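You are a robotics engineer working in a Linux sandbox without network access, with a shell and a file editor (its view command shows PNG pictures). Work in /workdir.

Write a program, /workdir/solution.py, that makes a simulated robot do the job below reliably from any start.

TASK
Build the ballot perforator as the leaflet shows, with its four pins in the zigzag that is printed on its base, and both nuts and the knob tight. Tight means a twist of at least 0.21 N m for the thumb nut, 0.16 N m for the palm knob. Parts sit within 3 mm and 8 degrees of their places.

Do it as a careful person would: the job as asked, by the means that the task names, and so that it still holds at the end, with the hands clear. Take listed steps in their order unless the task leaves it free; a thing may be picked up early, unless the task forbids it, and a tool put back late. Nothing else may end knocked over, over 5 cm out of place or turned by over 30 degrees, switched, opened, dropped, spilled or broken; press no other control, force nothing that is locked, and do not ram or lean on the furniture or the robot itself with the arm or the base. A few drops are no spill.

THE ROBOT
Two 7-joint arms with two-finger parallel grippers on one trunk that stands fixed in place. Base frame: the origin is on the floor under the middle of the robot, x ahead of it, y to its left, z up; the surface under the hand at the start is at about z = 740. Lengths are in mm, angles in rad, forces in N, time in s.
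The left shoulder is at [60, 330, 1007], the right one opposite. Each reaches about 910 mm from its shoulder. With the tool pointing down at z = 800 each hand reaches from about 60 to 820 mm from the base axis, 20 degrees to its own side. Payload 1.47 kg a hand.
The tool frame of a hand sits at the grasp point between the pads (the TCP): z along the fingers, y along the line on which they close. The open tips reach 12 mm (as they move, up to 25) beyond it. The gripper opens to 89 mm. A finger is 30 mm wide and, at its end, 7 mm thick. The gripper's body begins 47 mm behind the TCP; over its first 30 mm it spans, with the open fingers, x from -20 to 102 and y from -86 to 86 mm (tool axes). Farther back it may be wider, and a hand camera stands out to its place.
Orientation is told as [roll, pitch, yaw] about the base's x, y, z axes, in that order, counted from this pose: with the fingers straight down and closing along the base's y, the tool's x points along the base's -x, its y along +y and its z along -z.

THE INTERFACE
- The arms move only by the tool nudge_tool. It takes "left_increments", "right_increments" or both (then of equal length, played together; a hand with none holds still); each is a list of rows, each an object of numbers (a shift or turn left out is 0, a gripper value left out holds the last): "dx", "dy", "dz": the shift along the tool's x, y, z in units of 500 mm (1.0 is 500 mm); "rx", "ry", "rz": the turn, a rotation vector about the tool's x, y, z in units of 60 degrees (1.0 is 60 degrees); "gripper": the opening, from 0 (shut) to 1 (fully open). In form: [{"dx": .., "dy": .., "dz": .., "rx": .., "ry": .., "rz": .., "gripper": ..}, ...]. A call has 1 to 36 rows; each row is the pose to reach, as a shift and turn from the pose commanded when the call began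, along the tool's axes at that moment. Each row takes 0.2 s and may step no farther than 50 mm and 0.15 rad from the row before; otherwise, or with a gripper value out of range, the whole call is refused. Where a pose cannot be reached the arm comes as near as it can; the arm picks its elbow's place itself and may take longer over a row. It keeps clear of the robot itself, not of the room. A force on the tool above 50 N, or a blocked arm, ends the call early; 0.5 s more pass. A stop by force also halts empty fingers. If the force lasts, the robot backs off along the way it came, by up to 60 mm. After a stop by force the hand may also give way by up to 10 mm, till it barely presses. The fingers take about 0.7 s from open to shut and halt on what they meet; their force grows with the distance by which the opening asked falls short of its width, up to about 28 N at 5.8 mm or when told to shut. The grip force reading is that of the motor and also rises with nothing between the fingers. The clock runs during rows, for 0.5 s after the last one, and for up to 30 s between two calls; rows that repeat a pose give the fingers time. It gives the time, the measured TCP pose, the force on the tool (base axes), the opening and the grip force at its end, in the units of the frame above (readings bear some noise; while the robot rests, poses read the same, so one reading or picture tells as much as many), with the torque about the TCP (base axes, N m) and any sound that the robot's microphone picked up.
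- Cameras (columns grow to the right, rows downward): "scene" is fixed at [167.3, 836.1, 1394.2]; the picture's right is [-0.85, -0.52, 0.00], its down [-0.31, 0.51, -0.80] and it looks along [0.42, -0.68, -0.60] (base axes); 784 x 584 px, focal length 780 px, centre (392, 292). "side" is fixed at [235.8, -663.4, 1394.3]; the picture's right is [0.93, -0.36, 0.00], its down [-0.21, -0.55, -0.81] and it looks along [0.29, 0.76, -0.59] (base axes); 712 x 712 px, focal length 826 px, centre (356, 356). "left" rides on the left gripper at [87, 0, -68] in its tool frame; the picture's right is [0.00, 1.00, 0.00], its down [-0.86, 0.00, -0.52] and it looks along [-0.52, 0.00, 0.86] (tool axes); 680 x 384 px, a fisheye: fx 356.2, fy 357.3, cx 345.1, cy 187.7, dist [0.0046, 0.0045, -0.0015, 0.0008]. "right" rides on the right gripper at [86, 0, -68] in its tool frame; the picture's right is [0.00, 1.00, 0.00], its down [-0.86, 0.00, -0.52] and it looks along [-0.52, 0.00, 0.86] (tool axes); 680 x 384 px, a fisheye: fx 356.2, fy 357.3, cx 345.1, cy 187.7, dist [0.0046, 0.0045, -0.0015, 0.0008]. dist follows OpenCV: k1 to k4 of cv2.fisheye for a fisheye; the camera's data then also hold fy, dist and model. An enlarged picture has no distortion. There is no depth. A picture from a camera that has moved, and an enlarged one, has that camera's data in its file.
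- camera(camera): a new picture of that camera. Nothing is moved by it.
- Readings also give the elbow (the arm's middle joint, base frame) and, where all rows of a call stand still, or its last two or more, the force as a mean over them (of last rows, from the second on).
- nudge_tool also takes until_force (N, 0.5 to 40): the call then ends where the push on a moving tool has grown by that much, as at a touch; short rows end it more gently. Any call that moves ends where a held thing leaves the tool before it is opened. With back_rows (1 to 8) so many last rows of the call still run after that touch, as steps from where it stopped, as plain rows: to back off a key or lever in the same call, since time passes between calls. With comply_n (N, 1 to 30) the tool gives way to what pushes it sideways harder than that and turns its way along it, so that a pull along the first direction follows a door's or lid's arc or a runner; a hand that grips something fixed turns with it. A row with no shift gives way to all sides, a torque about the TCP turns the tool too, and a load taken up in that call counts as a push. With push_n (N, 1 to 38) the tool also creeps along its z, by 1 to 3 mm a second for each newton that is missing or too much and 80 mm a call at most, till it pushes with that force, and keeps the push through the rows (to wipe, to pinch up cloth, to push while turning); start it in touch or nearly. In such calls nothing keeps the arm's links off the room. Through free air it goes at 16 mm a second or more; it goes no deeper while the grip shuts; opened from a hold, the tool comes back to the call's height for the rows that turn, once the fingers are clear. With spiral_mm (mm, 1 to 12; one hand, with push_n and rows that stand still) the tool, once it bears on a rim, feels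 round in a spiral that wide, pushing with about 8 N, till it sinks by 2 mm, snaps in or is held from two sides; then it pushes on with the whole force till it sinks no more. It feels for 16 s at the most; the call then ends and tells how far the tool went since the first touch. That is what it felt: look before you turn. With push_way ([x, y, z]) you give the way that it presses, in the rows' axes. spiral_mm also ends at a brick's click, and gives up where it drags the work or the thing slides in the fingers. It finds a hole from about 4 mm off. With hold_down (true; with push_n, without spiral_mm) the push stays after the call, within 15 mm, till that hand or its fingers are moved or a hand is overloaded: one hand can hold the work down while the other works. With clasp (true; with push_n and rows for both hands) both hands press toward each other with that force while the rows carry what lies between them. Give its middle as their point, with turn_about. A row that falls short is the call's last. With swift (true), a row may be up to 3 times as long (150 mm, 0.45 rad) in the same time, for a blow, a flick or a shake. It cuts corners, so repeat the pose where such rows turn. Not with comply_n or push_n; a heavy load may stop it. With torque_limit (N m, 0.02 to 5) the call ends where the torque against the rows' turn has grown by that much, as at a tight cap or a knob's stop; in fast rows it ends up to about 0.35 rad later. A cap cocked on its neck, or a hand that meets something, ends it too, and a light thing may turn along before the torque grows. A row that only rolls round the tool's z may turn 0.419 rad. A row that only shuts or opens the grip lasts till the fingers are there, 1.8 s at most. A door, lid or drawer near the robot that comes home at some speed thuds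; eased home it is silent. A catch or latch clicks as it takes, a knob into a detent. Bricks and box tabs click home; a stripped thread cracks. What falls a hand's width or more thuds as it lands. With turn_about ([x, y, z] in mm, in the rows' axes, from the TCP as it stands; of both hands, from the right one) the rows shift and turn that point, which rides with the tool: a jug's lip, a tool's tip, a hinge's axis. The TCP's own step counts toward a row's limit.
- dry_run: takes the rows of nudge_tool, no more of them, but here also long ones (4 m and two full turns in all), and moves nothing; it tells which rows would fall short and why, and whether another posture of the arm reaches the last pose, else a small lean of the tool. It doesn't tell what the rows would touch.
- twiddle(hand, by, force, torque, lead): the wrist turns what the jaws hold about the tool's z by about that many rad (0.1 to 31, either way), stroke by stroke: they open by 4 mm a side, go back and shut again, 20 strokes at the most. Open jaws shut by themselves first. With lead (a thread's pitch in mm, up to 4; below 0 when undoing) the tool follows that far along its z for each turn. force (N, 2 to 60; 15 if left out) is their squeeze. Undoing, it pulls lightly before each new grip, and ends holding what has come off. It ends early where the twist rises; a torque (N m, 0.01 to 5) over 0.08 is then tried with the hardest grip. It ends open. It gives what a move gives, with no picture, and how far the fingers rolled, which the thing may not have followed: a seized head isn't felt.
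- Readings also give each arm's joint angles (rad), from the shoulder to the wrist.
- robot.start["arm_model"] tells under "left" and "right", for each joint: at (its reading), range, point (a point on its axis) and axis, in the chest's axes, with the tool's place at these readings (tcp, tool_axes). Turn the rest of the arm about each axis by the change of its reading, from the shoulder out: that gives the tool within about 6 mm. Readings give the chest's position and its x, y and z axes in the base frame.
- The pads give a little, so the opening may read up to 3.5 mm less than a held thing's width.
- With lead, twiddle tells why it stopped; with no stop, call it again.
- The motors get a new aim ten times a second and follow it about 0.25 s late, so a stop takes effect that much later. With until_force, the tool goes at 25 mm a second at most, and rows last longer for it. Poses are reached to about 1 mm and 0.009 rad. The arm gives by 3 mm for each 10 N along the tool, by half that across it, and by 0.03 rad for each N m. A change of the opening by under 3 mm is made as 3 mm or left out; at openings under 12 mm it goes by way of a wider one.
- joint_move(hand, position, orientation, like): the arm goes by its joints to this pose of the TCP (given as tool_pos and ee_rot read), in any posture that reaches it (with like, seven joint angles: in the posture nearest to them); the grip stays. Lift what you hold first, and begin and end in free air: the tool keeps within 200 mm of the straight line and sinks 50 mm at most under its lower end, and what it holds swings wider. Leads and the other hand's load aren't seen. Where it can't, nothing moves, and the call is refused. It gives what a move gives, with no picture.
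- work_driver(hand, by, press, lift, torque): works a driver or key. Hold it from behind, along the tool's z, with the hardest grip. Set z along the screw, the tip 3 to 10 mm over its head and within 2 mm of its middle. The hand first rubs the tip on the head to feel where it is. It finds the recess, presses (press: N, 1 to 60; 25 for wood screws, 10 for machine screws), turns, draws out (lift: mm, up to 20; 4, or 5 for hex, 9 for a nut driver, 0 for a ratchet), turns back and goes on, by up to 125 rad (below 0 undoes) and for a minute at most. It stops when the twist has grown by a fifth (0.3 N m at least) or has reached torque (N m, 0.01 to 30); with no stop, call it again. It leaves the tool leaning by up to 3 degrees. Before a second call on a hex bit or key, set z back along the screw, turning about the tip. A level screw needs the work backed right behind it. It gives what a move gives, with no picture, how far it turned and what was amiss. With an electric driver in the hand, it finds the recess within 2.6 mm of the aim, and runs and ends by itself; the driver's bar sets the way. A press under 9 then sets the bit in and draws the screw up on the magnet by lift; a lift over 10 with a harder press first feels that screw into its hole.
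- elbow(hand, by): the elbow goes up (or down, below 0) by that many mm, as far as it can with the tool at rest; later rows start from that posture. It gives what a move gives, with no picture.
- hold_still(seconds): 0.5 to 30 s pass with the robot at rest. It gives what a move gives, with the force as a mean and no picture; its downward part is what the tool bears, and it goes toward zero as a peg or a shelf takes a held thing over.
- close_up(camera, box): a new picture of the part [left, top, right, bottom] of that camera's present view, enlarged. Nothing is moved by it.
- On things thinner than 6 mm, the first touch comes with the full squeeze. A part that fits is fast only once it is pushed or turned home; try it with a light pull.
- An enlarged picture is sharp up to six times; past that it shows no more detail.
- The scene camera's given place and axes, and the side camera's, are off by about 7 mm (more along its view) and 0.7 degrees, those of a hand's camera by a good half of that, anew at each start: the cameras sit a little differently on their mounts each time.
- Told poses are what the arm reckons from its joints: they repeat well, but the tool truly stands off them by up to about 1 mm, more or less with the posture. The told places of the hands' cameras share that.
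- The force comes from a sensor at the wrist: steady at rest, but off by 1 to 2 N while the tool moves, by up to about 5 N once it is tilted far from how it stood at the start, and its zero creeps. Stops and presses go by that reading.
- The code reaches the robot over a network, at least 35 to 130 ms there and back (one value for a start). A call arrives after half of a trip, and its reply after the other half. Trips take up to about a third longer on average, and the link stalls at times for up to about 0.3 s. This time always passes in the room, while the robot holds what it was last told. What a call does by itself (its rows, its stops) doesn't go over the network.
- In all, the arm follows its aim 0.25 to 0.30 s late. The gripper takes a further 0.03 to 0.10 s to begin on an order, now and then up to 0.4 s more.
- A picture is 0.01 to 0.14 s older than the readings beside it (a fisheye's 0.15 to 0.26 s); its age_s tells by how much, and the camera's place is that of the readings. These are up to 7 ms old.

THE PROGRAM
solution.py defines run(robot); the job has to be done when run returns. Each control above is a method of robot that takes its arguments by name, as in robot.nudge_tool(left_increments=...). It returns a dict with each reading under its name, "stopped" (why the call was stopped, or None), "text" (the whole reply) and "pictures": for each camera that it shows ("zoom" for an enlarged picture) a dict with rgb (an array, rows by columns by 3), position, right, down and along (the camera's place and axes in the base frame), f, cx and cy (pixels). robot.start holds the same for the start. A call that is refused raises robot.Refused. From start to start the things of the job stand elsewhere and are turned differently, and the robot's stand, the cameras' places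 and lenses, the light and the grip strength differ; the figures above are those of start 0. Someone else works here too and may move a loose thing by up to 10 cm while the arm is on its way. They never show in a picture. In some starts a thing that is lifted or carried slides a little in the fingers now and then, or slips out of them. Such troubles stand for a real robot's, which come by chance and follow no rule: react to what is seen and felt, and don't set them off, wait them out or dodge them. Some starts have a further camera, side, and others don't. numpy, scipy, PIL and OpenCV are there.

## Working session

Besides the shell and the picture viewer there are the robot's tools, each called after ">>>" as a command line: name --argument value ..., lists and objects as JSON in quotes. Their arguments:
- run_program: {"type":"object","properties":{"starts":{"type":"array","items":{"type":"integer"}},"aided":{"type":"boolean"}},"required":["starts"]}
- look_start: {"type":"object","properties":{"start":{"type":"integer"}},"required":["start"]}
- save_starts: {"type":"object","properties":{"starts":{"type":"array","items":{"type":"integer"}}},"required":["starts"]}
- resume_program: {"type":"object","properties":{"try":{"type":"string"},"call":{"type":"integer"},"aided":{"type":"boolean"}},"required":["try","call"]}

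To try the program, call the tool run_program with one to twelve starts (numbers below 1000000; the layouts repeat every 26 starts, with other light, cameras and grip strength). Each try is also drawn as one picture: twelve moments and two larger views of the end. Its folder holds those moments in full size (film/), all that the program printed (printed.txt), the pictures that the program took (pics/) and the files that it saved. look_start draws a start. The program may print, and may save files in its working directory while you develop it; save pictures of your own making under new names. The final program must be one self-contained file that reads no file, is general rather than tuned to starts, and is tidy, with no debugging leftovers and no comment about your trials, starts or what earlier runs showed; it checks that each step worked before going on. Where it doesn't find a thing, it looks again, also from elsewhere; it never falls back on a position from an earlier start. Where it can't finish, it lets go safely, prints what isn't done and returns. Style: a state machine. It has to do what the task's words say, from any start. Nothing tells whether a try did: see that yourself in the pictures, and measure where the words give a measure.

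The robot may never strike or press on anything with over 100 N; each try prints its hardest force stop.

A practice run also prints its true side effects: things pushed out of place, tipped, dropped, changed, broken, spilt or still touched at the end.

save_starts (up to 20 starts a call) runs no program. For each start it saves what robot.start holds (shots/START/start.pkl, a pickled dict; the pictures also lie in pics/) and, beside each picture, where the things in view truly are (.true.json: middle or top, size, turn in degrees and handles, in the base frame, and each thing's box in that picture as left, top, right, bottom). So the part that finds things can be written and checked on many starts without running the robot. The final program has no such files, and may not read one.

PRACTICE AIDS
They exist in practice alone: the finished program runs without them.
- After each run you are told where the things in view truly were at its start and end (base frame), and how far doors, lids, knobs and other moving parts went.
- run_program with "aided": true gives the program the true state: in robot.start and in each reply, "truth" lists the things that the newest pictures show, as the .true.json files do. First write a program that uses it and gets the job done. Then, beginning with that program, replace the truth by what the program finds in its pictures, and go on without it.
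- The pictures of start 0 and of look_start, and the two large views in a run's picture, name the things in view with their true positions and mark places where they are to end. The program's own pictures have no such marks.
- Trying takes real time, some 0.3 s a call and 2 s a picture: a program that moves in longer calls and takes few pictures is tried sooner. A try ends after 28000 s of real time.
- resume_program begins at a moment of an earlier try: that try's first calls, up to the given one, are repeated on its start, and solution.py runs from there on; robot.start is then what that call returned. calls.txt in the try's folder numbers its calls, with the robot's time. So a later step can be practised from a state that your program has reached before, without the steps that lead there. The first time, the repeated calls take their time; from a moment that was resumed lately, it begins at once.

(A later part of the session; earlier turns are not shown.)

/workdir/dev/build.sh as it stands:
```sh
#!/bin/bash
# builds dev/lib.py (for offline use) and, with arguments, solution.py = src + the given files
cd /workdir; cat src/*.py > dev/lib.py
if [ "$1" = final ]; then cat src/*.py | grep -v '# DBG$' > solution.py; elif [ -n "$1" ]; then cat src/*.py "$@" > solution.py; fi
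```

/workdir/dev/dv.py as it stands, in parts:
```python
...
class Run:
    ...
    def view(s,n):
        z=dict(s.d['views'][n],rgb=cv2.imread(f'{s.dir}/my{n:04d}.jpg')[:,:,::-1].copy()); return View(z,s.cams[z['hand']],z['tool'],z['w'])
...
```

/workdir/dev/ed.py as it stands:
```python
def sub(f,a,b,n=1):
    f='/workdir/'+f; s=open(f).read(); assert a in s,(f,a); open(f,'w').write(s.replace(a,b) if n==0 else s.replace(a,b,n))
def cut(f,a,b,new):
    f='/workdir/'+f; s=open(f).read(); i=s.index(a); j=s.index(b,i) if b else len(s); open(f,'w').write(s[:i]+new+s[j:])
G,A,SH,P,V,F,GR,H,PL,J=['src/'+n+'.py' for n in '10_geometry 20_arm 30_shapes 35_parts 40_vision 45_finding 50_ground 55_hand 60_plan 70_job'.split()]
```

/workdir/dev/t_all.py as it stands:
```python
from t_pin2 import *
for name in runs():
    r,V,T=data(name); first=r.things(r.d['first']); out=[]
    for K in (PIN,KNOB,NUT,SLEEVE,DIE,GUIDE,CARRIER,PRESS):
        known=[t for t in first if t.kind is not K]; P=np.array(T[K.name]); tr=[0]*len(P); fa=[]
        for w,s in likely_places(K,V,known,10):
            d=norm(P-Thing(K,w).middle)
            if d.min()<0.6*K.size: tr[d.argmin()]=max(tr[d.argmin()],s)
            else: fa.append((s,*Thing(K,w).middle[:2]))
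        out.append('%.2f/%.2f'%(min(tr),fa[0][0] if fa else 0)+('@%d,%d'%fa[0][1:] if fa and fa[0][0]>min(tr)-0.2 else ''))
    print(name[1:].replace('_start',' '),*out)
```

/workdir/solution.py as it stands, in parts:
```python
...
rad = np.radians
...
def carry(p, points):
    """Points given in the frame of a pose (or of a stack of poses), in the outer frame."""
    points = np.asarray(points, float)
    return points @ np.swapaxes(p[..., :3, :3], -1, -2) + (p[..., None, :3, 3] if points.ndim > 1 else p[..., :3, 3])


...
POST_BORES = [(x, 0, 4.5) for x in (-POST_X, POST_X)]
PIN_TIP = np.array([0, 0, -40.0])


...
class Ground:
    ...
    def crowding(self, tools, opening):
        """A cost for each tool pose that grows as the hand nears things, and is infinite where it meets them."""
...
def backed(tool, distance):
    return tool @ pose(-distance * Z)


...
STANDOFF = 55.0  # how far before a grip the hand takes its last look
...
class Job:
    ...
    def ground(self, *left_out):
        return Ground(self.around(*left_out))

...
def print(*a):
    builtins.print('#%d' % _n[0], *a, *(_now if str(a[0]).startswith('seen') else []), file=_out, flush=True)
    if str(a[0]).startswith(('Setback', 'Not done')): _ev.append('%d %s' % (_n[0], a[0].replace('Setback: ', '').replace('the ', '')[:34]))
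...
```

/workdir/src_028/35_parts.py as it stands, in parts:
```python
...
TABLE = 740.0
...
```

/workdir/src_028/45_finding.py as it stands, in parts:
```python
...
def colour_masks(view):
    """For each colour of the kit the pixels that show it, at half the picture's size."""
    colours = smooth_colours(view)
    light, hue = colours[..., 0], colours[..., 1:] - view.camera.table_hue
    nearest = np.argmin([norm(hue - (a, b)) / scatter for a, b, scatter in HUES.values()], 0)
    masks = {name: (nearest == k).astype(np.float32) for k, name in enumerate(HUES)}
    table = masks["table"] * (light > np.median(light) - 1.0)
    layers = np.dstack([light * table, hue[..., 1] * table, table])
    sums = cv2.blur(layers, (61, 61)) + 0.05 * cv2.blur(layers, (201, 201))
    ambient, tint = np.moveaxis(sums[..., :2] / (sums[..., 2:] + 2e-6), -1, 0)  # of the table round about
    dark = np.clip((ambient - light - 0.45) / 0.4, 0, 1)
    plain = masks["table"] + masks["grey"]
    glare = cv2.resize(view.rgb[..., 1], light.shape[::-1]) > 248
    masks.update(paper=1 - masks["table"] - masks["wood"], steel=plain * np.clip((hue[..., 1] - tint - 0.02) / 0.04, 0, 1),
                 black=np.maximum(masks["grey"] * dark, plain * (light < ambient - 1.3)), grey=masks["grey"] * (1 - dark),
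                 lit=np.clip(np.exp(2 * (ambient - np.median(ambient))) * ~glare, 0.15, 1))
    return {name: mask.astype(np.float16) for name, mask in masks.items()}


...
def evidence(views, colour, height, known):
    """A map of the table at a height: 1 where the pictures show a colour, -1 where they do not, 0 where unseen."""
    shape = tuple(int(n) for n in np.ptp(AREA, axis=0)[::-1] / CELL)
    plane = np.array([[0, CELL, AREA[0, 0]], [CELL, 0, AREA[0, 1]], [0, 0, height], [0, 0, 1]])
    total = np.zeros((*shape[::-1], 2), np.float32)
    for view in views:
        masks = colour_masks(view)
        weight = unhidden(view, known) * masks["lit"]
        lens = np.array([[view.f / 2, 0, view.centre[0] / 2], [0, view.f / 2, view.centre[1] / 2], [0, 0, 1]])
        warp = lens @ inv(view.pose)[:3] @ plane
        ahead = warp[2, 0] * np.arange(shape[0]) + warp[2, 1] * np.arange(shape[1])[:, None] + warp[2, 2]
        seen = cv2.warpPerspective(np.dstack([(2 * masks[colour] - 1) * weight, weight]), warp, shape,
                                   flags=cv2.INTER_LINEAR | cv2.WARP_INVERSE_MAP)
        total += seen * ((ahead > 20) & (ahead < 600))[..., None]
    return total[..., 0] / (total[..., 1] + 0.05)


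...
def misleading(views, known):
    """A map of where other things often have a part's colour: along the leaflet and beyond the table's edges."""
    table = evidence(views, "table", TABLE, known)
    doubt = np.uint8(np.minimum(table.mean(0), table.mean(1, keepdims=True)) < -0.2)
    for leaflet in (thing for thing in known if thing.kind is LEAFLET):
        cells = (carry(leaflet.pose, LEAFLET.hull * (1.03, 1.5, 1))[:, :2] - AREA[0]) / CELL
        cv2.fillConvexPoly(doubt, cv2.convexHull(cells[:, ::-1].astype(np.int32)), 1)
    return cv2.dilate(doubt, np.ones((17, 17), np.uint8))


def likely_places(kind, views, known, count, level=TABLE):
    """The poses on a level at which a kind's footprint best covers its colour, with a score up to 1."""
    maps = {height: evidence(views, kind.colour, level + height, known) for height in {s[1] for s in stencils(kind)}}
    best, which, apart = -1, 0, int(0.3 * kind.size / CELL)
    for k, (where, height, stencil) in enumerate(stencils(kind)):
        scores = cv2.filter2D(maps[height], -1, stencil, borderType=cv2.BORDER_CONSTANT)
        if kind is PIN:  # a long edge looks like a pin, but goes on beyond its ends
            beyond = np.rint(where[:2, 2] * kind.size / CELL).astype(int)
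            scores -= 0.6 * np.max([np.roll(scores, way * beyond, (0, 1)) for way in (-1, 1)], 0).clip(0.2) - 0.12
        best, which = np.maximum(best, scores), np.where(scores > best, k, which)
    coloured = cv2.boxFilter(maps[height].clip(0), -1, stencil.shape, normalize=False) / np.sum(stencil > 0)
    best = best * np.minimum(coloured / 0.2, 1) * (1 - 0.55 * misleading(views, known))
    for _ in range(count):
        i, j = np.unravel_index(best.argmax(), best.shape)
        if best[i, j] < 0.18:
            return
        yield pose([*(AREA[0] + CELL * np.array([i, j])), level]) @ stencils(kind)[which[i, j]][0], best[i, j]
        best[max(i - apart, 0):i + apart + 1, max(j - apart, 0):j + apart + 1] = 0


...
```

View /workdir/v/a.png

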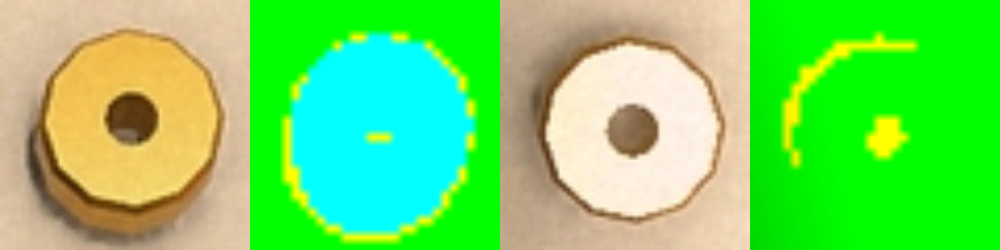

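```bash
cd /workdir/dev; cat > e1.py <<'E'
from ed import *
sub(F,'glare = cv2.resize(view.rgb[..., 1], light.shape[::-1]) > 248','glare = light > np.log(228)')
sub(F,'"""A map of the table at a height: 1 where the pictures show a colour, -1 where they do not, 0 where unseen."""','"""Two maps of the table at a height: the shares of the pictures that show a colour there, and that show another."""')
sub(F,'np.dstack([(2 * masks[colour] - 1) * weight, weight])','np.dstack([masks[colour] * weight, (1 - masks[colour]) * weight])')
sub(F,'return total[..., 0] / (total[..., 1] + 0.05)','return np.moveaxis(total, -1, 0) / (total.sum(-1) + 0.05)')
sub(F,'table = evidence(views, "table", TABLE, known)','table = np.subtract(*evidence(views, "table", TABLE, known))')
sub(F,'cv2.filter2D(maps[height], -1,','cv2.filter2D(np.subtract(*maps[height]), -1,')
sub(F,'cv2.boxFilter(maps[height].clip(0), -1,','cv2.boxFilter(maps[height][0], -1,')
sub(F,'coloured / 0.2,','coloured / 0.3,')
E
python e1.py; ./build.sh; sed -i "s/    print(name\[1:\].*/    A.append([[float(x) for x in o.split('@')[0].split('\/')] for o in out]); bad=[(k,o) for k,o in enumerate(out) if A[-1][k][0]-A[-1][k][1]<0.12]\n    if bad: print(name,bad)\nA=np.array(A); print(A[:,:,0].min(0),A[:,:,1].max(0),np.median(A[:,:,1],0))/; s/^for name in runs():/A=[]\nfor name in runs():/" t_all.py; python t_all.py
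```

```text
026_start5 [(0, '0.62/0.52@404,-408')]
[0.46 0.56 0.44 0.7  0.38 0.58 0.59 0.42] [0.52 0.3  0.27 0.25 0.31 0.29 0.29 0.25] [0.35 0.   0.   0.   0.2  0.2  0.21 0.18]
```

```bash
cd /workdir; dev/build.sh final; python - <<'E'
import ast,re,collections,tokenize
s=open('solution.py').read(); t=ast.parse(s)
names=collections.Counter(re.findall(r'[A-Za-z_]\w*',s))
defs=[n.name for n in ast.walk(t) if isinstance(n,(ast.FunctionDef,ast.ClassDef))]+[x.id for n in t.body if isinstance(n,ast.Assign) for tg in n.targets for x in ast.walk(tg) if isinstance(x,ast.Name)]+[a.asname or a.name for n in t.body if isinstance(n,(ast.Import,ast.ImportFrom)) for a in n.names]
print('unused',[d for d in defs if names[d]<2])
for f in ast.walk(t):
    if isinstance(f,ast.FunctionDef):
        st={x.id for x in ast.walk(f) if isinstance(x,ast.Name) and isinstance(x.ctx,ast.Store)}|{a.arg for a in f.args.args}; ld={x.id for x in ast.walk(f) if isinstance(x,ast.Name) and isinstance(x.ctx,ast.Load)}
        if st-ld-{'_','self'}: print(f.name,st-ld-{'_','self'})
print(len(s.splitlines()),max(map(len,s.splitlines())),sum(len(l)>130 for l in s.splitlines()))
E
grep -nE "print\(|DBG|open\(|truth|start [0-9]|trial" solution.py; head -18 solution.py; grep -E "#" src/[0-3]0*.py src/5*.py src/6*.py | sed -E 's/.*# //' | grep -v -- '-----' | tr '\n' '|'
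```

```text
unused ['__post_init__', 'PIN_TIP']
shoves {'kind'}
2013 138 6
570:    trial, total = Thing(thing.kind, thing.pose), np.zeros(7)
574:        probes = [Probe(trial, view, others, near) for view in views]
575:        frame = pose(trial.middle, axes)
576:        motions = [np.c_[motion(probe.points, probe.normals, frame), np.sum(probe.normals * (probe.points - trial.middle), 1)]
580:        trial.pose, total[:6] = frame @ twist(change) @ inv(frame) @ trial.pose, total[:6] + change
581:    return trial.pose, support([Probe(trial, view, others, 1.0) for view in views])
1494:                print(f"Setback: {setback}.")
1980:            print(f"Fitted: {seat.kind.name}.")
2004:                print(f"Setback: {setback}.")
2007:            print(f"Not done: {', '.join(undone) or 'nothing is fitted'}.")
2009:            print("The perforator is built, with both nuts and the knob tight.")
"""Builds the ballot perforator: three plates, two sleeves, four pins, press plate, two nuts and the knob.

The hand cameras are calibrated on the base, the parts are found by colour and measured by fitting their
outlines, and every grip is planned against a model of the arms and of what stands on the table.
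A state machine (class Job, at the end) takes the parts in the leaflet's order and checks each step.
Lengths are in mm, angles in rad; a pose is a 4 x 4 matrix.
"""
import functools
import itertools
import time
from dataclasses import dataclass, field

import cv2
import numpy as np
from scipy import ndimage
from scipy.spatial.transform import Rotation

# ---------------------------------------------------------------------------------------------- poses
the sense of the last joint, looking along the tool|postures that the robot has refused|how much an edge inside the outline counts|Margin round the fingers, margin round and under the rest of the hand, and the cost of not having them.|above this, a hand is clear of everything but the leaflet|the pose last commanded, which the measured one scatters about|the thing in the fingers, with its pose in the tool frame, and its width there|a part that only slides eases the grip for a moment|a picture is older than its readings, so the arm has to be at rest for a while|how far before a grip the hand takes its last look|by how much the fingers open to let go|of the candidate that it was chosen from|on the base, not on the table|how much higher one of the fingers ends|a wrist that is wound back gives a long first stroke|from one flat of a nut to the next|
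```

```bash
cd /workdir; cat src/60_plan.py; awk 'length>130{print FILENAME": "$0}' src/*.py | grep -v DBG
```

```text
# ---------------------------------------------------------------------------------------------- planning

STANDOFF = 55.0  # how far before a grip the hand takes its last look
RELEASE = 9.0  # by how much the fingers open to let go


@dataclass
class Reach:
    """A hand's pose for taking or leaving a thing."""
    hand: Hand
    tool: np.ndarray
    joints: np.ndarray
    cost: float
    index: int  # of the candidate that it was chosen from
    opening: float = 0.0


@dataclass
class Goal:
    """Poses at which a load may be let go, what each costs, and from how far above it is brought there."""
    poses: np.ndarray
    costs: np.ndarray
    rise: float
    fitting: bool = False  # on the base, not on the table


def grip_frames(thing):
    """Frames at a thing's waist, y along a line on which the fingers can close and z downward, and their costs."""
    kind, axes = thing.kind, thing.pose[:3, :3]
    waist = carry(thing.pose, kind.waist * Z)
    if kind.round:
        level = np.cross(axes[:, 2], Z if abs(axes[2, 2]) < 0.99 else X)
        closing = turn(axes[:, 2], rad(np.arange(0, 360, 15 if abs(axes[2, 2]) > 0.7 else 7.5))) @ unit(level)
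        closing = closing[np.abs(closing[:, 2]) < 0.4]
        down = unit(closing * closing[:, 2:] - Z)
        return pose(waist, np.stack([np.cross(closing, down), closing, down], -1)), 4 * np.abs(closing[:, 2])
    along, roll, half = grid((0, -10, 10, -22, 22, -36, 36), rad([0, -7, 7, -14, 14]), (0, np.pi)).T
    frames = pose(waist + along[:, None] * axes[:, 0], axes @ turn(X, roll) @ turn(Z, half) @ DOWN)
    return frames, (along / 16) ** 2 + 14 * np.abs(roll)


def grips(thing):
    """Tool poses that grip a thing, a cost for how weakly each one holds it, and how far each one leans."""
    kind, (frames, frame_costs) = thing.kind, grip_frames(thing)
    toppled = kind.round and not kind.tilt and abs(thing.pose[2, 2]) < 0.7
    depths = kind.width * np.array([0.43, 0.33, 0.23]) if toppled else kind.depths
    pitch, side, depth = grid(rad(np.arange(-40, 65, 8)), (0, -6, 6, -11.5, 11.5), depths).T
    bite = (depth - (15.5 + side * np.sign(pitch)) * np.abs(np.sin(pitch))) / np.cos(pitch)
    offsets = pose(rotation=turn(Y, pitch)) @ pose(np.c_[-side, 0 * side, bite - tip_reach(kind.width)])
    costs = 1.2 * np.abs(pitch) + 0.04 * np.abs(side) + 0.35 * np.maximum(depths[0] - np.minimum(bite, depth), 0)
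    askew = kind.width / 2 * np.abs(frames[:, :3, 1] @ thing.pose[:3, 2])  # how much higher one of the fingers ends
    firm = bite - askew[:, None] > (2.0 if kind is PIN else 1.2 if kind.round else 3.3 - kind.waist)
    return (frames[:, None] @ offsets)[firm], (frame_costs[:, None] + costs)[firm], np.broadcast_to(pitch, firm.shape)[firm]


def reaches(hand, ground, tools, costs, also=()):
    """The cheaper candidates that an arm can take up, the cheapest first; `also` lists poses passed on the way."""
    order = np.flatnonzero(np.isfinite(costs) & (norm(carry(tools, -240 * Z) - hand.arm.shoulder) < 770))
    order, found = order[np.argsort(costs[order])], []
    for chosen in np.array_split(order, len(order) // 60 + 1):
        postures, strain = hand.arm.postures(tools[chosen], hand.joints, 0.02)
        room = ground.arm_room(hand.arm, postures)
        total = costs[chosen] + 0.6 * strain + 0.04 * np.maximum(50 - room, 0)
        fine = np.isfinite(strain) & (room > 0)
        chosen, postures, total = chosen[fine], postures[fine], total[fine]
        for passed in also:
            total += 0.4 / len(also) * hand.arm.postures(passed[chosen], postures, 1.0)[1]
        found += [Reach(hand, tools[k], q, cost, k) for k, q, cost in zip(chosen, postures, total) if cost < np.inf]
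        if len(found) > 30:
            break
    return sorted(found, key=lambda reach: reach.cost)


def ways_to_take(hands, ground, thing):
    """Ways to grip a thing where it lies, the cheapest first."""
    tools, costs, leans = grips(thing)
    wide, narrow = thing.kind.width + 12, thing.kind.width + 6
    options = np.array([ground.crowding(tools, wide), ground.crowding(tools, narrow) + 0.7])
    costs = costs + options.min(0)
    free = np.isfinite(costs)
    costs[free] += 0.3 * ground.crowding(backed(tools[free], STANDOFF), wide) + 0.3 * ground.crowding(tools[free], thing.kind.width)
    passed = [backed(tools, STANDOFF), raised(tools, 35)]
    ways = [way for hand in hands for lean in np.unique(leans)
            for way in reaches(hand, ground, tools, np.where(leans == lean, costs, np.inf), passed)]
    for way in ways:
        way.opening = (wide, narrow)[options[:, way.index].argmin()]
    return sorted(ways, key=lambda way: way.cost)


def spins(kind):
    """The turns about its own z that leave a thing the same."""
    return spin(Z, rad(np.arange(0, 360, 15 if kind.round else 180)))


def squared(load):
    """The pose of a load once the pads have turned it flat against themselves and brought it to their middle."""
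    kind, axes = load.kind, load.pose[:3, :3]
    across = unit(Y - axes[1, 2] * axes[:, 2]) if kind.round else np.sign(axes[1, 1]) * axes[:, 1]
    waist = carry(load.pose, kind.waist * Z)
    return pose(waist * (1, 0, 1), swing(across, Y)) @ pose(-waist) @ load.pose


def hold_cost(hand, load):
    """What it costs to fit a part that is held so: screws need the tool's axis, a pin's tip has to be in view."""
    axis = load.pose[:3, 2]
    if load.kind in TIGHT:
        return 0.0 if angle_between(axis, -Z) < rad(7) and abs(carry(load.pose, load.kind.waist * Z)[0]) < 5 else np.inf
    if load.kind is PIN:
        sight = angle_between(axis, place(hand.camera.mount) - place(load.pose))
        return np.inf if sight < rad(15) else 1.5 * (axis[0] < -0.2 or sight < rad(22))
    return 0.0


def way_to_leave(hand, ground, load, goal):
    """The cheapest way to bring a load to a goal, or None."""
    tools, costs = goal.poses @ inv(load.pose), goal.costs + (hold_cost(hand, load) if goal.fitting else 0.0)
    costs[(tools[:, 2, 2] > 0.02) | (np.abs(tools[:, 2, 1]) > 0.45)] = np.inf
    costs[costs < np.inf] += ground.crowding(tools[costs < np.inf], load.kind.width + RELEASE)
    ways = reaches(hand, ground, tools, costs, [raised(tools, goal.rise)])
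    winding = 0.4 * (goal.fitting and load.kind in TIGHT)  # a wrist that is wound back gives a long first stroke
    return min(ways, key=lambda way: way.cost + winding * hand.arm.clockwise * way.joints[6], default=None)


def table_goal(ground, kind, attitude, cost):
    """Free places on the table for a part in some attitude; where the fingers stand out under it, a little higher."""
    attitudes = attitude @ spins(kind) if kind.round and abs(attitude[2, 2]) < 0.99 else [attitude]
    poses = np.concatenate([pose(spot) @ spin(Z, rad(np.arange(0, 360, 20))) @ kind.lying(each)
                            for spot in ground.free_spots(kind.size / 2, 2) for each in attitudes])
    drops, costs = (0, 3, 6, 10), cost + np.repeat([0.0, 1.5], len(poses) // 2)
    return Goal(np.concatenate([raised(poses, drop) for drop in drops]), np.concatenate([costs + 0.7 * drop for drop in drops]), STANDOFF)


def best_take(takes, ground, thing, goals):
    """Of ways to take a thing, the one that is cheapest together with a way to one of the goals, and that cost."""
    best, least = None, np.inf
    for goal in goals:
        known = {}
        for take in takes:
            if take.cost + goal.costs.min() + 0.3 > least or sum(way is not None for way in known.values()) > 40:
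                break
            load = Thing(thing.kind, inv(take.tool) @ thing.pose)
            key = (take.hand, *np.rint(place(load.pose) / 3), *np.rint(20 * load.pose[:3, 2]))
            if key not in known:
                known[key] = way_to_leave(take.hand, ground, load, goal)
            if known[key] and take.cost + known[key].cost < least:
                best, least = take, take.cost + known[key].cost
    return best, least


def touching(points, rotations):
    """Tool poses that have the tips of the shut fingers over points, with their lowest edge at that height."""
    low = np.abs(rotations[:, 2, :2]) @ (15.5, 6.5)
    return backed(pose(points + low[:, None] * Z, rotations), tip_reach(0))


def shoves(hand, ground, thing):
    """Strokes that bring a thing nearer or into the open: where the fingers start, how they move, and what that costs."""
    kind, skin = thing.kind, carry(thing.pose, thing.kind.skin)
    core = thing.middle + (skin - thing.middle) * (0.8, 0.8, 1) + 3 * Z
    for way in turn(Z, heading(thing.pose[:3, 1]) + rad(np.arange(0, 360, 30))) @ X:
        for length, behind, aside in grid((20, 40, 60, 85), (10, 15, 21, 29, 40), (0, -10, 10)):
            line = thing.middle + aside * np.cross(Z, way)
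            met = skin[np.abs((skin - line) @ np.cross(Z, way)) < 15]
            start, landing = line + (np.min((met - line) @ way) - behind) * way, thing.middle + length * way
            stroke = (behind - 6 + length) * way
            start[2] += 1.5 - ground.gap(np.linspace(start, start + stroke, 20), 15)
            remote = max(norm((landing - hand.arm.shoulder)[:2]) - 680, 0) / 15 + max(40 - ground.room(landing[None])[0], 0) / 6
            blocked = ground.gap(core + np.linspace(0.3, 1, 4)[:, None, None] * length * way, 1).min() < 0
            if start[2] < met[:, 2].max() - 2:
                yield start, stroke, remote + 10 * blocked + 0.01 * length + 0.04 * behind + 0.15 * abs(aside)


def way_to_shove(hands, ground, thing):
    """Where to set the shut fingers down beside a thing, and their stroke; None where there is no room."""
    best, crowded = None, Ground([*ground.things, thing])
    lean, roll = grid(rad([0, 14, 23, 32, 42]), rad(np.arange(0, 360, 45))).T
    plans = [(hand, *shove) for hand in hands for shove in shoves(hand, ground, thing)]
    for hand, start, stroke, cost in sorted(plans, key=lambda plan: plan[3]):
        if best and cost > best[0].cost:
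            break
        outward = unit((start - hand.arm.shoulder) * (1, 1, 0))
        tools = touching(start, turn(np.cross(outward, Z), lean) @ turn(Z, heading(stroke) + roll) @ DOWN)
        ends = pose(stroke) @ tools
        costs = cost + lean + 1.5 * np.abs(np.cos(roll)) + crowded.crowding(tools, 0)
        for passed in (pose(stroke / 2) @ tools, ends):
            costs[costs < np.inf] += ground.crowding(passed[costs < np.inf], 0) / 4
        for way in reaches(hand, ground, tools, costs, [backed(tools, STANDOFF), ends])[:1]:
            best = best if best and best[0].cost < way.cost else (way, stroke)
    return best


def way_to_press(hands, ground, points):
    """A pose that has the tips of the shut fingers just over one of some points, the first ones rather, or None."""
    which, bearing, lean = grid(range(len(points)), rad(np.arange(0, 360, 15)), rad([0, 20, 40])).T
    tools = touching(points[which.astype(int)] + 6 * Z, turn(Z, bearing) @ DOWN @ turn(X, lean))
    costs = ground.crowding(tools, 0) + 0.5 * which + 2 * lean
    return min((way for hand in hands for way in reaches(hand, ground, tools, costs)), key=lambda way: way.cost, default=None)


def upright_grip(part, bearing):
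    """The tool poses that hold a nut or the knob from straight above."""
    kind = part.kind
    tips = carry(part.pose, (kind.waist - kind.depths[0] + 1.5) * Z)
    return backed(pose(tips, turn(Z, bearing) @ DOWN), tip_reach(kind.width))


def way_to_turn(hands, ground, part):
    """A pose for going on with a nut or the knob that is on its thread, or None."""
    tools = upright_grip(part, rad(np.arange(0, 360, 15)))
    costs = ground.crowding(tools, part.kind.width + RELEASE)
    ways = [way for hand in hands for way in reaches(hand, ground, tools, costs, [raised(tools, STANDOFF)])]
    return min(ways, key=lambda way: way.cost - 0.1 * way.hand.arm.clockwise * way.joints[6], default=None)


def free_turn(hand, ground, tool, centre, sense):
    """How far the hand can turn from a pose about the upright through a point, clockwise for a sense of 1."""
    step = np.pi / 6  # from one flat of a nut to the next
    room = 2.6 - sense * hand.arm.clockwise * hand.joints[6]
    angles = step * np.arange(1, int(np.clip(room / step, 0, 9)) + 1)
    return step * np.cumprod(np.isfinite(ground.crowding(spin(Z, -sense * angles, centre) @ tool, hand.opening))).sum()


def viewpoint(hands, ground, thing, distance, bearing=None, lean=0.2):
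    """A pose from which a camera sees a thing well, if possible with the tool at a bearing and lean."""
    bearings, leans, distances = grid(rad(np.arange(0, 360, 20)), rad(np.arange(-20, 61, 10)), distance + np.array([0, 50, 110])).T
    costs = 2 * np.abs(leans - lean) + (distances - distance) / 60
    if bearing is not None:
        costs += 2 * np.abs(wrap(bearings - bearing))
    ways = []
    for hand in hands:
        tools = np.array([hand.facing(thing.middle, *row) for row in zip(bearings, leans, distances)])
        sight = np.linspace(thing.middle + 12 * Z, carry(tools, place(hand.camera.mount)), 40, axis=1)
        hidden = Ground([other for other in ground.things if other is not thing]).gap(sight, 3) < 0
        ways += reaches(hand, ground, tools, costs + 3 * hidden + np.where(hand.clear(ground, tools, 19), 0, np.inf))[:1]
    if not ways:
        raise Setback(f"no camera can be brought to the {thing.kind.name}")
    return min(ways, key=lambda way: way.cost)


src/45_finding.py:         angles = np.vstack([grid(np.arange(0, 360, 30 / max(np.sin(rad(tilt)), 0.01)), [tilt], [0]) for tilt in range(0, 181, 30)])
src/60_plan.py:     costs[free] += 0.3 * ground.crowding(backed(tools[free], STANDOFF), wide) + 0.3 * ground.crowding(tools[free], thing.kind.width)
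src/60_plan.py:     return Goal(np.concatenate([raised(poses, drop) for drop in drops]), np.concatenate([costs + 0.7 * drop for drop in drops]), STANDOFF)
src/60_plan.py:     bearings, leans, distances = grid(rad(np.arange(0, 360, 20)), rad(np.arange(-20, 61, 10)), distance + np.array([0, 50, 110])).T
src/70_job.py:         """Turns on in small steps till the twist is far over the mark or has often been over it; less often once the fingers slip."""
src/70_job.py:         undone = [f"{seat.kind.name} not tightened" for seat in self.slack] + [f"{seat.kind.name} not fitted" for seat in self.open_seats]
```

```bash
cd /workdir/dev; cat > e1.py <<'E'
from ed import *
import re
sub(P,'PIN_TIP = np.array([0, 0, -40.0])\n','')
sub(PL,'kind, skin = thing.kind, carry(thing.pose, thing.kind.skin)','skin = carry(thing.pose, thing.kind.skin)')
sub(F,'[tilt], [0]) for tilt in range(0, 181, 30)])','[tilt], [0])\n                            for tilt in range(0, 181, 30)])')
sub(PL,'    costs[free] += 0.3 * ground.crowding(backed(tools[free], STANDOFF), wide) + 0.3 * ground.crowding(tools[free], thing.kind.width)','    costs[free] += 0.3 * ground.crowding(backed(tools[free], STANDOFF), wide)\n    costs[free] += 0.3 * ground.crowding(tools[free], thing.kind.width)')
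sub(PL,'for drop in drops]), np.concatenate([costs + 0.7','for drop in drops]),\n                np.concatenate([costs + 0.7')
sub(PL,'rad(np.arange(-20, 61, 10)), distance + np.array','rad(np.arange(-20, 61, 10)),\n                                      distance + np.array')
sub(J,'"""Turns on in small steps till the twist is far over the mark or has often been over it; less often once the fingers slip."""','"""Turns on in small steps till the twist is far over the mark, or has been over it often enough."""')
sub(J,'for seat in self.slack] + [f"{seat.kind.name} not fitted"','for seat in self.slack]\n        undone += [f"{seat.kind.name} not fitted"')
E
python e1.py; sed -i 's/\btrial\b/guess/g' ../src/40_vision.py; cd ..; dev/build.sh; dev/build.sh final; python -c "import solution; print('ok')"; rm -rf __pycache__; cp solution.py final_029.py; cp -r src src_029
```

```text
ok
```

>>> run_program --starts '[1004,2011,3020,4035,5050,6065,7080,8098]'

```text
start 1004: the program ran to its end; ended at 1566 s after 780 calls; force stops 0; side effects: none; picture: runs/029_start1004/film.png
truly, at the start (base frame, mm): perforator base middle [615.0, 178.0, 792.0], turned -94.0 degrees; die plate middle [452.0, 351.0, 744.0], turned -142.0 degrees; guide plate middle [429.0, 108.0, 745.0], turned -88.0 degrees; pin plate middle [493.0, -35.0, 744.0], turned 16.0 degrees; press plate middle [593.0, -225.0, 758.0], turned -101.0 degrees; marking pin middle [708.0, 493.0, 745.0], turned -167.0 degrees; marking pin middle [521.0, 133.0, 745.0], turned -35.0 degrees; marking pin middle [643.0, -40.0, 745.0], turned -1.0 degrees; marking pin middle [716.0, 20.0, 745.0], turned 78.0 degrees; buffer sleeve middle [726.0, 311.0, 750.0], turned -14.0 degrees; buffer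 sleeve middle [702.0, 368.0, 750.0], turned -14.0 degrees; thumb nut middle [679.0, -203.0, 747.0], turned -82.0 degrees; thumb nut middle [712.0, -57.0, 747.0], turned -145.0 degrees; palm knob middle [748.0, -165.0, 756.0], turned -152.0 degrees; plate rest middle [499.0, -134.0, 746.0], turned -72.0 degrees; plate rest middle [595.0, 375.0, 746.0], turned -90.0 degrees
truly, at the end (base frame, mm): perforator base middle [615.0, 178.0, 792.0], turned -94.0 degrees; die plate middle [615.0, 178.0, 764.0], turned -95.0 degrees; guide plate middle [615.0, 178.0, 773.0], turned -94.0 degrees; pin plate middle [615.0, 178.0, 802.0], turned 85.0 degrees; press plate middle [615.0, 178.0, 828.0], turned 85.0 degrees; marking pin middle [628.0, 166.0, 795.0], turned 169.0 degrees; marking pin middle [602.0, 190.0, 795.0], turned 86.0 degrees; marking pin middle [599.0, 146.0, 795.0], turned 45.0 degrees; marking pin middle [631.0, 209.0, 795.0], turned 119.0 degrees; buffer sleeve middle [620.0, 240.0, 788.0], turned -18.0 degrees; buffer sleeve middle [609.0, 116.0, 788.0], turned -35.0 degrees; thumb nut middle [620.0, 240.0, 835.0], turned -148.0 degrees; thumb nut middle [610.0, 116.0, 834.0], turned -118.0 degrees; palm knob middle [615.0, 178.0, 844.0], turned 68.0 degrees
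Fitted: die plate.
Fitted: guide plate.
Fitted: buffer sleeve.
Fitted: buffer sleeve.
Fitted: pin plate.
Fitted: marking pin.
Fitted: marking pin.
Fitted: marking pin.
Fitted: marking pin.
Fitted: press plate.
Fitted: thumb nut.
Fitted: thumb nut.
Fitted: palm knob.
The perforator is built, with both nuts and the knob tight.

start 2011: the program ran to its end; ended at 2119 s after 1116 calls; force stops 0; side effects: none; picture: runs/029_start2011/film.png
truly, at the start (base frame, mm): perforator base middle [483.0, 111.0, 792.0], turned -144.0 degrees; die plate middle [595.0, 524.0, 744.0], turned 158.0 degrees; guide plate middle [597.0, 318.0, 755.0], turned 103.0 degrees; pin plate middle [475.0, -87.0, 751.0], turned 151.0 degrees; press plate middle [706.0, -54.0, 759.0], turned -176.0 degrees; marking pin middle [615.0, 57.0, 745.0], turned 96.0 degrees; marking pin middle [634.0, 179.0, 745.0], turned -172.0 degrees; marking pin middle [671.0, 168.0, 745.0], turned -8.0 degrees; marking pin middle [722.0, 3.0, 745.0], turned 86.0 degrees; buffer sleeve middle [695.0, 348.0, 750.0], turned -11.0 degrees; buffer sleeve middle [683.0, 290.0, 750.0], turned -33.0 degrees; thumb nut middle [560.0, -259.0, 747.0], turned -163.0 degrees; thumb nut middle [764.0, -151.0, 747.0], turned 37.0 degrees; palm knob middle [772.0, -248.0, 756.0], turned -174.0 degrees; plate rest middle [534.0, 362.0, 746.0], turned -75.0 degrees; plate rest middle [588.0, -89.0, 746.0], turned -103.0 degrees
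truly, at the end (base frame, mm): perforator base middle [483.0, 111.0, 792.0], turned -144.0 degrees; die plate middle [484.0, 111.0, 764.0], turned 36.0 degrees; guide plate middle [483.0, 111.0, 773.0], turned 36.0 degrees; pin plate middle [483.0, 111.0, 802.0], turned -144.0 degrees; press plate middle [483.0, 111.0, 828.0], turned -144.0 degrees; marking pin middle [484.0, 129.0, 795.0], turned 1.0 degrees; marking pin middle [483.0, 93.0, 795.0], turned 180.0 degrees; marking pin middle [518.0, 119.0, 795.0], turned 163.0 degrees; marking pin middle [448.0, 103.0, 795.0], turned 173.0 degrees; buffer sleeve middle [433.0, 74.0, 788.0], turned 56.0 degrees; buffer sleeve middle [533.0, 148.0, 788.0], turned -56.0 degrees; thumb nut middle [533.0, 148.0, 835.0], turned -23.0 degrees; thumb nut middle [433.0, 75.0, 834.0], turned 162.0 degrees; palm knob middle [483.0, 111.0, 844.0], turned -3.0 degrees; plate rest middle [537.0, 362.0, 746.0], turned -75.0 degrees
Setback: the die plate is not where it was.
Setback: the die plate has slipped.
Fitted: die plate.
Fitted: guide plate.
Fitted: buffer sleeve.
Fitted: buffer sleeve.
Fitted: pin plate.
Fitted: marking pin.
Fitted: marking pin.
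Fitted: marking pin.
Setback: the marking pin does not go in.
Setback: the marking pin does not go in.
Setback: the marking pin does not go in.
Setback: the marking pin does not go in.
Fitted: marking pin.
Fitted: press plate.
Fitted: thumb nut.
Fitted: thumb nut.
Fitted: palm knob.
The perforator is built, with both nuts and the knob tight.

start 3020: the program ran to its end; ended at 1399 s after 690 calls; force stops 0; side effects: none; picture: runs/029_start3020/film.png
truly, at the start (base frame, mm): perforator base middle [436.0, 173.0, 792.0], turned 178.0 degrees; die plate middle [593.0, 524.0, 754.0], turned -120.0 degrees; guide plate middle [811.0, 547.0, 745.0], turned 150.0 degrees; pin plate middle [494.0, -104.0, 744.0], turned 92.0 degrees; press plate middle [670.0, 61.0, 760.0], turned -45.0 degrees; marking pin middle [665.0, 380.0, 745.0], turned 139.0 degrees; marking pin middle [400.0, 342.0, 745.0], turned 143.0 degrees; marking pin middle [562.0, 341.0, 745.0], turned 179.0 degrees; marking pin middle [602.0, 345.0, 745.0], turned -171.0 degrees; buffer sleeve middle [743.0, 362.0, 750.0], turned -114.0 degrees; buffer sleeve middle [725.0, 427.0, 750.0], turned 98.0 degrees; thumb nut middle [777.0, 19.0, 747.0], turned -161.0 degrees; thumb nut middle [743.0, -166.0, 747.0], turned -94.0 degrees; palm knob middle [802.0, -45.0, 756.0], turned -97.0 degrees; plate rest middle [597.0, 491.0, 746.0], turned -92.0 degrees; pin block middle [730.0, 240.0, 755.0], turned -90.0 degrees
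truly, at the end (base frame, mm): perforator base middle [436.0, 173.0, 792.0], turned 179.0 degrees; die plate middle [436.0, 173.0, 764.0], turned 179.0 degrees; guide plate middle [436.0, 174.0, 773.0], turned -2.0 degrees; pin plate middle [436.0, 173.0, 802.0], turned 178.0 degrees; press plate middle [436.0, 173.0, 828.0], turned -2.0 degrees; marking pin middle [403.0, 189.0, 795.0], turned -17.0 degrees; marking pin middle [447.0, 187.0, 795.0], turned -11.0 degrees; marking pin middle [468.0, 159.0, 795.0], turned 179.0 degrees; marking pin middle [424.0, 160.0, 795.0], turned 179.0 degrees; buffer sleeve middle [374.0, 175.0, 788.0], turned -101.0 degrees; buffer sleeve middle [498.0, 172.0, 788.0], turned 67.0 degrees; thumb nut middle [498.0, 172.0, 834.0], turned 162.0 degrees; thumb nut middle [374.0, 175.0, 835.0], turned -98.0 degrees; palm knob middle [436.0, 173.0, 844.0], turned 97.0 degrees
Fitted: die plate.
Fitted: guide plate.
Fitted: buffer sleeve.
Fitted: buffer sleeve.
Fitted: pin plate.
Fitted: marking pin.
Fitted: marking pin.
Fitted: marking pin.
Fitted: marking pin.
Fitted: press plate.
Fitted: thumb nut.
Fitted: thumb nut.
Fitted: palm knob.
The perforator is built, with both nuts and the knob tight.

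start 4035: the program ran to its end; ended at 1713 s after 862 calls; force stops 0; side effects: none; picture: runs/029_start4035/film.png
truly, at the start (base frame, mm): perforator base middle [549.0, 261.0, 792.0], turned 170.0 degrees; die plate middle [524.0, 476.0, 756.0], turned -94.0 degrees; guide plate middle [631.0, 473.0, 757.0], turned 97.0 degrees; pin plate middle [470.0, 6.0, 752.0], turned 45.0 degrees; press plate middle [704.0, -134.0, 758.0], turned 134.0 degrees; marking pin middle [797.0, 38.0, 745.0], turned 83.0 degrees; marking pin middle [400.0, 238.0, 745.0], turned 100.0 degrees; marking pin middle [718.0, -13.0, 745.0], turned -37.0 degrees; marking pin middle [602.0, -179.0, 745.0], turned 169.0 degrees; buffer sleeve middle [337.0, 327.0, 750.0], turned -82.0 degrees; buffer sleeve middle [782.0, 235.0, 750.0], turned 113.0 degrees; thumb nut middle [440.0, 160.0, 747.0], turned 66.0 degrees; thumb nut middle [796.0, -12.0, 747.0], turned 19.0 degrees; palm knob middle [667.0, 103.0, 756.0], turned -96.0 degrees; plate rest middle [569.0, 473.0, 746.0], turned -94.0 degrees; circuit board middle [620.0, -714.0, 760.0], turned -90.0 degrees
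truly, at the end (base frame, mm): perforator base middle [549.0, 261.0, 792.0], turned 170.0 degrees; die plate middle [549.0, 261.0, 764.0], turned 170.0 degrees; guide plate middle [549.0, 261.0, 773.0], turned -10.0 degrees; pin plate middle [548.0, 261.0, 802.0], turned 170.0 degrees; press plate middle [548.0, 261.0, 828.0], turned 171.0 degrees; marking pin middle [562.0, 274.0, 795.0], turned 0.0 degrees; marking pin middle [518.0, 281.0, 795.0], turned -18.0 degrees; marking pin middle [536.0, 249.0, 795.0], turned -150.0 degrees; marking pin middle [579.0, 242.0, 795.0], turned 20.0 degrees; buffer sleeve middle [487.0, 272.0, 788.0], turned -151.0 degrees; buffer sleeve middle [610.0, 250.0, 788.0], turned 118.0 degrees; thumb nut middle [610.0, 250.0, 835.0], turned -55.0 degrees; thumb nut middle [488.0, 271.0, 834.0], turned 96.0 degrees; palm knob middle [548.0, 261.0, 844.0], turned 150.0 degrees; plate rest middle [569.0, 473.0, 746.0], turned -94.0 degrees
Fitted: die plate.
Setback: the guide plate has slipped.
Fitted: guide plate.
Fitted: buffer sleeve.
Fitted: buffer sleeve.
Fitted: pin plate.
Fitted: marking pin.
Setback: the grip has missed the marking pin.
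Fitted: marking pin.
Fitted: marking pin.
Fitted: marking pin.
Fitted: press plate.
Fitted: thumb nut.
Fitted: thumb nut.
Fitted: palm knob.
The perforator is built, with both nuts and the knob tight.

start 5050: the program ran to its end; ended at 1611 s after 768 calls; force stops 0; side effects: none; picture: runs/029_start5050/film.png
truly, at the start (base frame, mm): perforator base middle [419.0, 132.0, 792.0], turned -15.0 degrees; die plate middle [476.0, 472.0, 751.0], turned -45.0 degrees; guide plate middle [668.0, 327.0, 754.0], turned -121.0 degrees; pin plate middle [422.0, -151.0, 744.0], turned -31.0 degrees; press plate middle [617.0, -87.0, 759.0], turned 100.0 degrees; marking pin middle [622.0, 83.0, 745.0], turned 172.0 degrees; marking pin middle [682.0, -227.0, 745.0], turned 116.0 degrees; marking pin middle [794.0, 470.0, 745.0], turned -123.0 degrees; marking pin middle [666.0, 140.0, 745.0], turned 7.0 degrees; buffer sleeve middle [569.0, 123.0, 750.0], turned 179.0 degrees; buffer sleeve middle [459.0, 241.0, 750.0], turned -3.0 degrees; thumb nut middle [830.0, -224.0, 747.0], turned -94.0 degrees; thumb nut middle [582.0, 212.0, 747.0], turned -58.0 degrees; palm knob middle [706.0, -42.0, 756.0], turned 23.0 degrees; plate rest middle [560.0, -92.0, 746.0], turned -117.0 degrees; plate rest middle [595.0, 375.0, 746.0], turned -90.0 degrees
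truly, at the end (base frame, mm): perforator base middle [419.0, 132.0, 792.0], turned -15.0 degrees; die plate middle [419.0, 131.0, 764.0], turned 165.0 degrees; guide plate middle [419.0, 131.0, 773.0], turned 165.0 degrees; pin plate middle [420.0, 132.0, 802.0], turned -15.0 degrees; press plate middle [419.0, 131.0, 828.0], turned 165.0 degrees; marking pin middle [405.0, 121.0, 795.0], turned 158.0 degrees; marking pin middle [391.0, 154.0, 795.0], turned -173.0 degrees; marking pin middle [434.0, 142.0, 795.0], turned -41.0 degrees; marking pin middle [448.0, 110.0, 795.0], turned 164.0 degrees; buffer sleeve middle [480.0, 116.0, 788.0], turned 149.0 degrees; buffer sleeve middle [360.0, 148.0, 788.0], turned -3.0 degrees; thumb nut middle [359.0, 148.0, 834.0], turned -161.0 degrees; thumb nut middle [479.0, 116.0, 836.0], turned 29.0 degrees; palm knob middle [419.0, 131.0, 844.0], turned 140.0 degrees
Setback: the die plate is not where it was.
Fitted: die plate.
Fitted: guide plate.
Fitted: buffer sleeve.
Fitted: buffer sleeve.
Fitted: pin plate.
Fitted: marking pin.
Fitted: marking pin.
Fitted: marking pin.
Fitted: marking pin.
Fitted: press plate.
Fitted: thumb nut.
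Fitted: thumb nut.
Setback: the palm knob binds above its seat.
Fitted: palm knob.
The perforator is built, with both nuts and the knob tight.

start 6065: the program ran to its end; ended at 1091 s after 588 calls; force stops 0; side effects: none; picture: runs/029_start6065/film.png
truly, at the start (base frame, mm): perforator base middle [616.0, 168.0, 792.0], turned -93.0 degrees; die plate middle [402.0, 346.0, 744.0], turned -60.0 degrees; guide plate middle [702.0, 408.0, 757.0], turned -79.0 degrees; pin plate middle [790.0, -138.0, 744.0], turned 2.0 degrees; press plate middle [597.0, -150.0, 762.0], turned 37.0 degrees; marking pin middle [437.0, 108.0, 745.0], turned 28.0 degrees; marking pin middle [781.0, 212.0, 745.0], turned 174.0 degrees; marking pin middle [611.0, 41.0, 745.0], turned -88.0 degrees; marking pin middle [518.0, 50.0, 745.0], turned -164.0 degrees; buffer sleeve middle [515.0, 146.0, 750.0], turned -45.0 degrees; buffer sleeve middle [770.0, 298.0, 750.0], turned -1.0 degrees; thumb nut middle [395.0, 174.0, 747.0], turned -124.0 degrees; thumb nut middle [653.0, -211.0, 747.0], turned 19.0 degrees; palm knob middle [700.0, -290.0, 756.0], turned 63.0 degrees; plate rest middle [605.0, -89.0, 746.0], turned -92.0 degrees; plate rest middle [658.0, 400.0, 746.0], turned -79.0 degrees
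truly, at the end (base frame, mm): perforator base middle [616.0, 168.0, 792.0], turned -93.0 degrees; die plate middle [616.0, 169.0, 764.0], turned -93.0 degrees; guide plate middle [616.0, 168.0, 773.0], turned -93.0 degrees; pin plate middle [616.0, 168.0, 802.0], turned 87.0 degrees; press plate middle [597.0, -150.0, 762.0], turned 37.0 degrees; marking pin middle [600.0, 136.0, 795.0], turned 89.0 degrees; marking pin middle [781.0, 212.0, 745.0], turned 174.0 degrees; marking pin middle [611.0, 41.0, 745.0], turned -88.0 degrees; marking pin middle [603.0, 180.0, 795.0], turned 64.0 degrees; buffer sleeve middle [613.0, 106.0, 788.0], turned -45.0 degrees; buffer sleeve middle [618.0, 230.0, 788.0], turned 23.0 degrees; thumb nut middle [395.0, 174.0, 747.0], turned -124.0 degrees; thumb nut middle [653.0, -211.0, 747.0], turned 19.0 degrees; palm knob middle [700.0, -290.0, 756.0], turned 63.0 degrees
Fitted: die plate.
Fitted: guide plate.
Fitted: buffer sleeve.
Setback: the grip has missed the buffer sleeve.
Setback: the buffer sleeve does not go in.
Fitted: buffer sleeve.
Fitted: pin plate.
Fitted: marking pin.
Not done: marking pin not fitted, marking pin not fitted, marking pin not fitted, press plate not fitted, thumb nut not fitted, thumb nut not fitted, palm knob not fitted.

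start 7080: the program ran to its end; ended at 1821 s after 907 calls; force stops 0; side effects: none; picture: runs/029_start7080/film.png
truly, at the start (base frame, mm): perforator base middle [595.0, 140.0, 792.0], turned -90.0 degrees; die plate middle [529.0, 458.0, 750.0], turned 120.0 degrees; guide plate middle [680.0, 379.0, 755.0], turned -90.0 degrees; pin plate middle [386.0, 115.0, 744.0], turned 74.0 degrees; press plate middle [583.0, -207.0, 756.0], turned -172.0 degrees; marking pin middle [498.0, 112.0, 745.0], turned -176.0 degrees; marking pin middle [742.0, 278.0, 745.0], turned -99.0 degrees; marking pin middle [601.0, 300.0, 745.0], turned -167.0 degrees; marking pin middle [752.0, -168.0, 745.0], turned -159.0 degrees; buffer sleeve middle [674.0, 236.0, 750.0], turned 163.0 degrees; buffer sleeve middle [561.0, 8.0, 750.0], turned -112.0 degrees; thumb nut middle [832.0, -244.0, 747.0], turned -99.0 degrees; thumb nut middle [761.0, 15.0, 747.0], turned 178.0 degrees; palm knob middle [678.0, -285.0, 756.0], turned 10.0 degrees; plate rest middle [623.0, -105.0, 746.0], turned -82.0 degrees; plate rest middle [636.0, 437.0, 746.0], turned -74.0 degrees
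truly, at the end (base frame, mm): perforator base middle [595.0, 140.0, 792.0], turned -90.0 degrees; die plate middle [595.0, 141.0, 764.0], turned 90.0 degrees; guide plate middle [595.0, 141.0, 773.0], turned -90.0 degrees; pin plate middle [596.0, 141.0, 802.0], turned 90.0 degrees; press plate middle [595.0, 140.0, 828.0], turned -90.0 degrees; marking pin middle [582.0, 108.0, 795.0], turned 56.0 degrees; marking pin middle [610.0, 173.0, 795.0], turned 103.0 degrees; marking pin middle [609.0, 129.0, 795.0], turned 164.0 degrees; marking pin middle [582.0, 152.0, 795.0], turned 84.0 degrees; buffer sleeve middle [595.0, 202.0, 788.0], turned 156.0 degrees; buffer sleeve middle [595.0, 78.0, 788.0], turned -111.0 degrees; thumb nut middle [595.0, 78.0, 835.0], turned 158.0 degrees; thumb nut middle [595.0, 202.0, 834.0], turned 15.0 degrees; palm knob middle [595.0, 140.0, 844.0], turned 10.0 degrees
Setback: the die plate is not where it was.
Fitted: die plate.
Fitted: guide plate.
Fitted: buffer sleeve.
Fitted: buffer sleeve.
Fitted: pin plate.
Fitted: marking pin.
Fitted: marking pin.
Fitted: marking pin.
Fitted: marking pin.
Fitted: press plate.
Fitted: thumb nut.
Setback: the thumb nut has slipped.
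Fitted: thumb nut.
Fitted: palm knob.
The perforator is built, with both nuts and the knob tight.

start 8098: the program ran to its end; ended at 1453 s after 730 calls; force stops 0; side effects: none; picture: runs/029_start8098/film.png
truly, at the start (base frame, mm): perforator base middle [614.0, 150.0, 792.0], turned -91.0 degrees; die plate middle [490.0, 443.0, 753.0], turned 10.0 degrees; guide plate middle [654.0, 346.0, 752.0], turned -96.0 degrees; pin plate middle [423.0, -135.0, 744.0], turned -66.0 degrees; press plate middle [622.0, -231.0, 760.0], turned 79.0 degrees; marking pin middle [627.0, 495.0, 745.0], turned -140.0 degrees; marking pin middle [707.0, 199.0, 745.0], turned 139.0 degrees; marking pin middle [500.0, 173.0, 745.0], turned 10.0 degrees; marking pin middle [781.0, 246.0, 745.0], turned 115.0 degrees; buffer sleeve middle [733.0, 386.0, 750.0], turned -31.0 degrees; buffer sleeve middle [727.0, 293.0, 750.0], turned 176.0 degrees; thumb nut middle [511.0, 33.0, 747.0], turned 97.0 degrees; thumb nut middle [690.0, -106.0, 747.0], turned 82.0 degrees; palm knob middle [896.0, -106.0, 756.0], turned 36.0 degrees; plate rest middle [575.0, -139.0, 746.0], turned -96.0 degrees; plate rest middle [595.0, 375.0, 746.0], turned -90.0 degrees
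truly, at the end (base frame, mm): perforator base middle [614.0, 150.0, 792.0], turned -91.0 degrees; die plate middle [613.0, 150.0, 764.0], turned -91.0 degrees; guide plate middle [613.0, 149.0, 773.0], turned -91.0 degrees; pin plate middle [614.0, 150.0, 802.0], turned -90.0 degrees; press plate middle [614.0, 150.0, 828.0], turned -91.0 degrees; marking pin middle [599.0, 117.0, 795.0], turned 135.0 degrees; marking pin middle [628.0, 139.0, 795.0], turned 86.0 degrees; marking pin middle [600.0, 161.0, 795.0], turned 93.0 degrees; marking pin middle [628.0, 183.0, 795.0], turned 129.0 degrees; buffer sleeve middle [614.0, 213.0, 788.0], turned -46.0 degrees; buffer sleeve middle [613.0, 89.0, 788.0], turned 160.0 degrees; thumb nut middle [614.0, 212.0, 835.0], turned -143.0 degrees; thumb nut middle [613.0, 88.0, 834.0], turned -159.0 degrees; palm knob middle [614.0, 150.0, 844.0], turned -25.0 degrees
Setback: the grip has missed the die plate.
Fitted: die plate.
Fitted: guide plate.
Fitted: buffer sleeve.
Fitted: buffer sleeve.
Fitted: pin plate.
Fitted: marking pin.
Fitted: marking pin.
Fitted: marking pin.
Fitted: marking pin.
Fitted: press plate.
Fitted: thumb nut.
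Fitted: thumb nut.
Fitted: palm knob.
The perforator is built, with both nuts and the knob tight.
```

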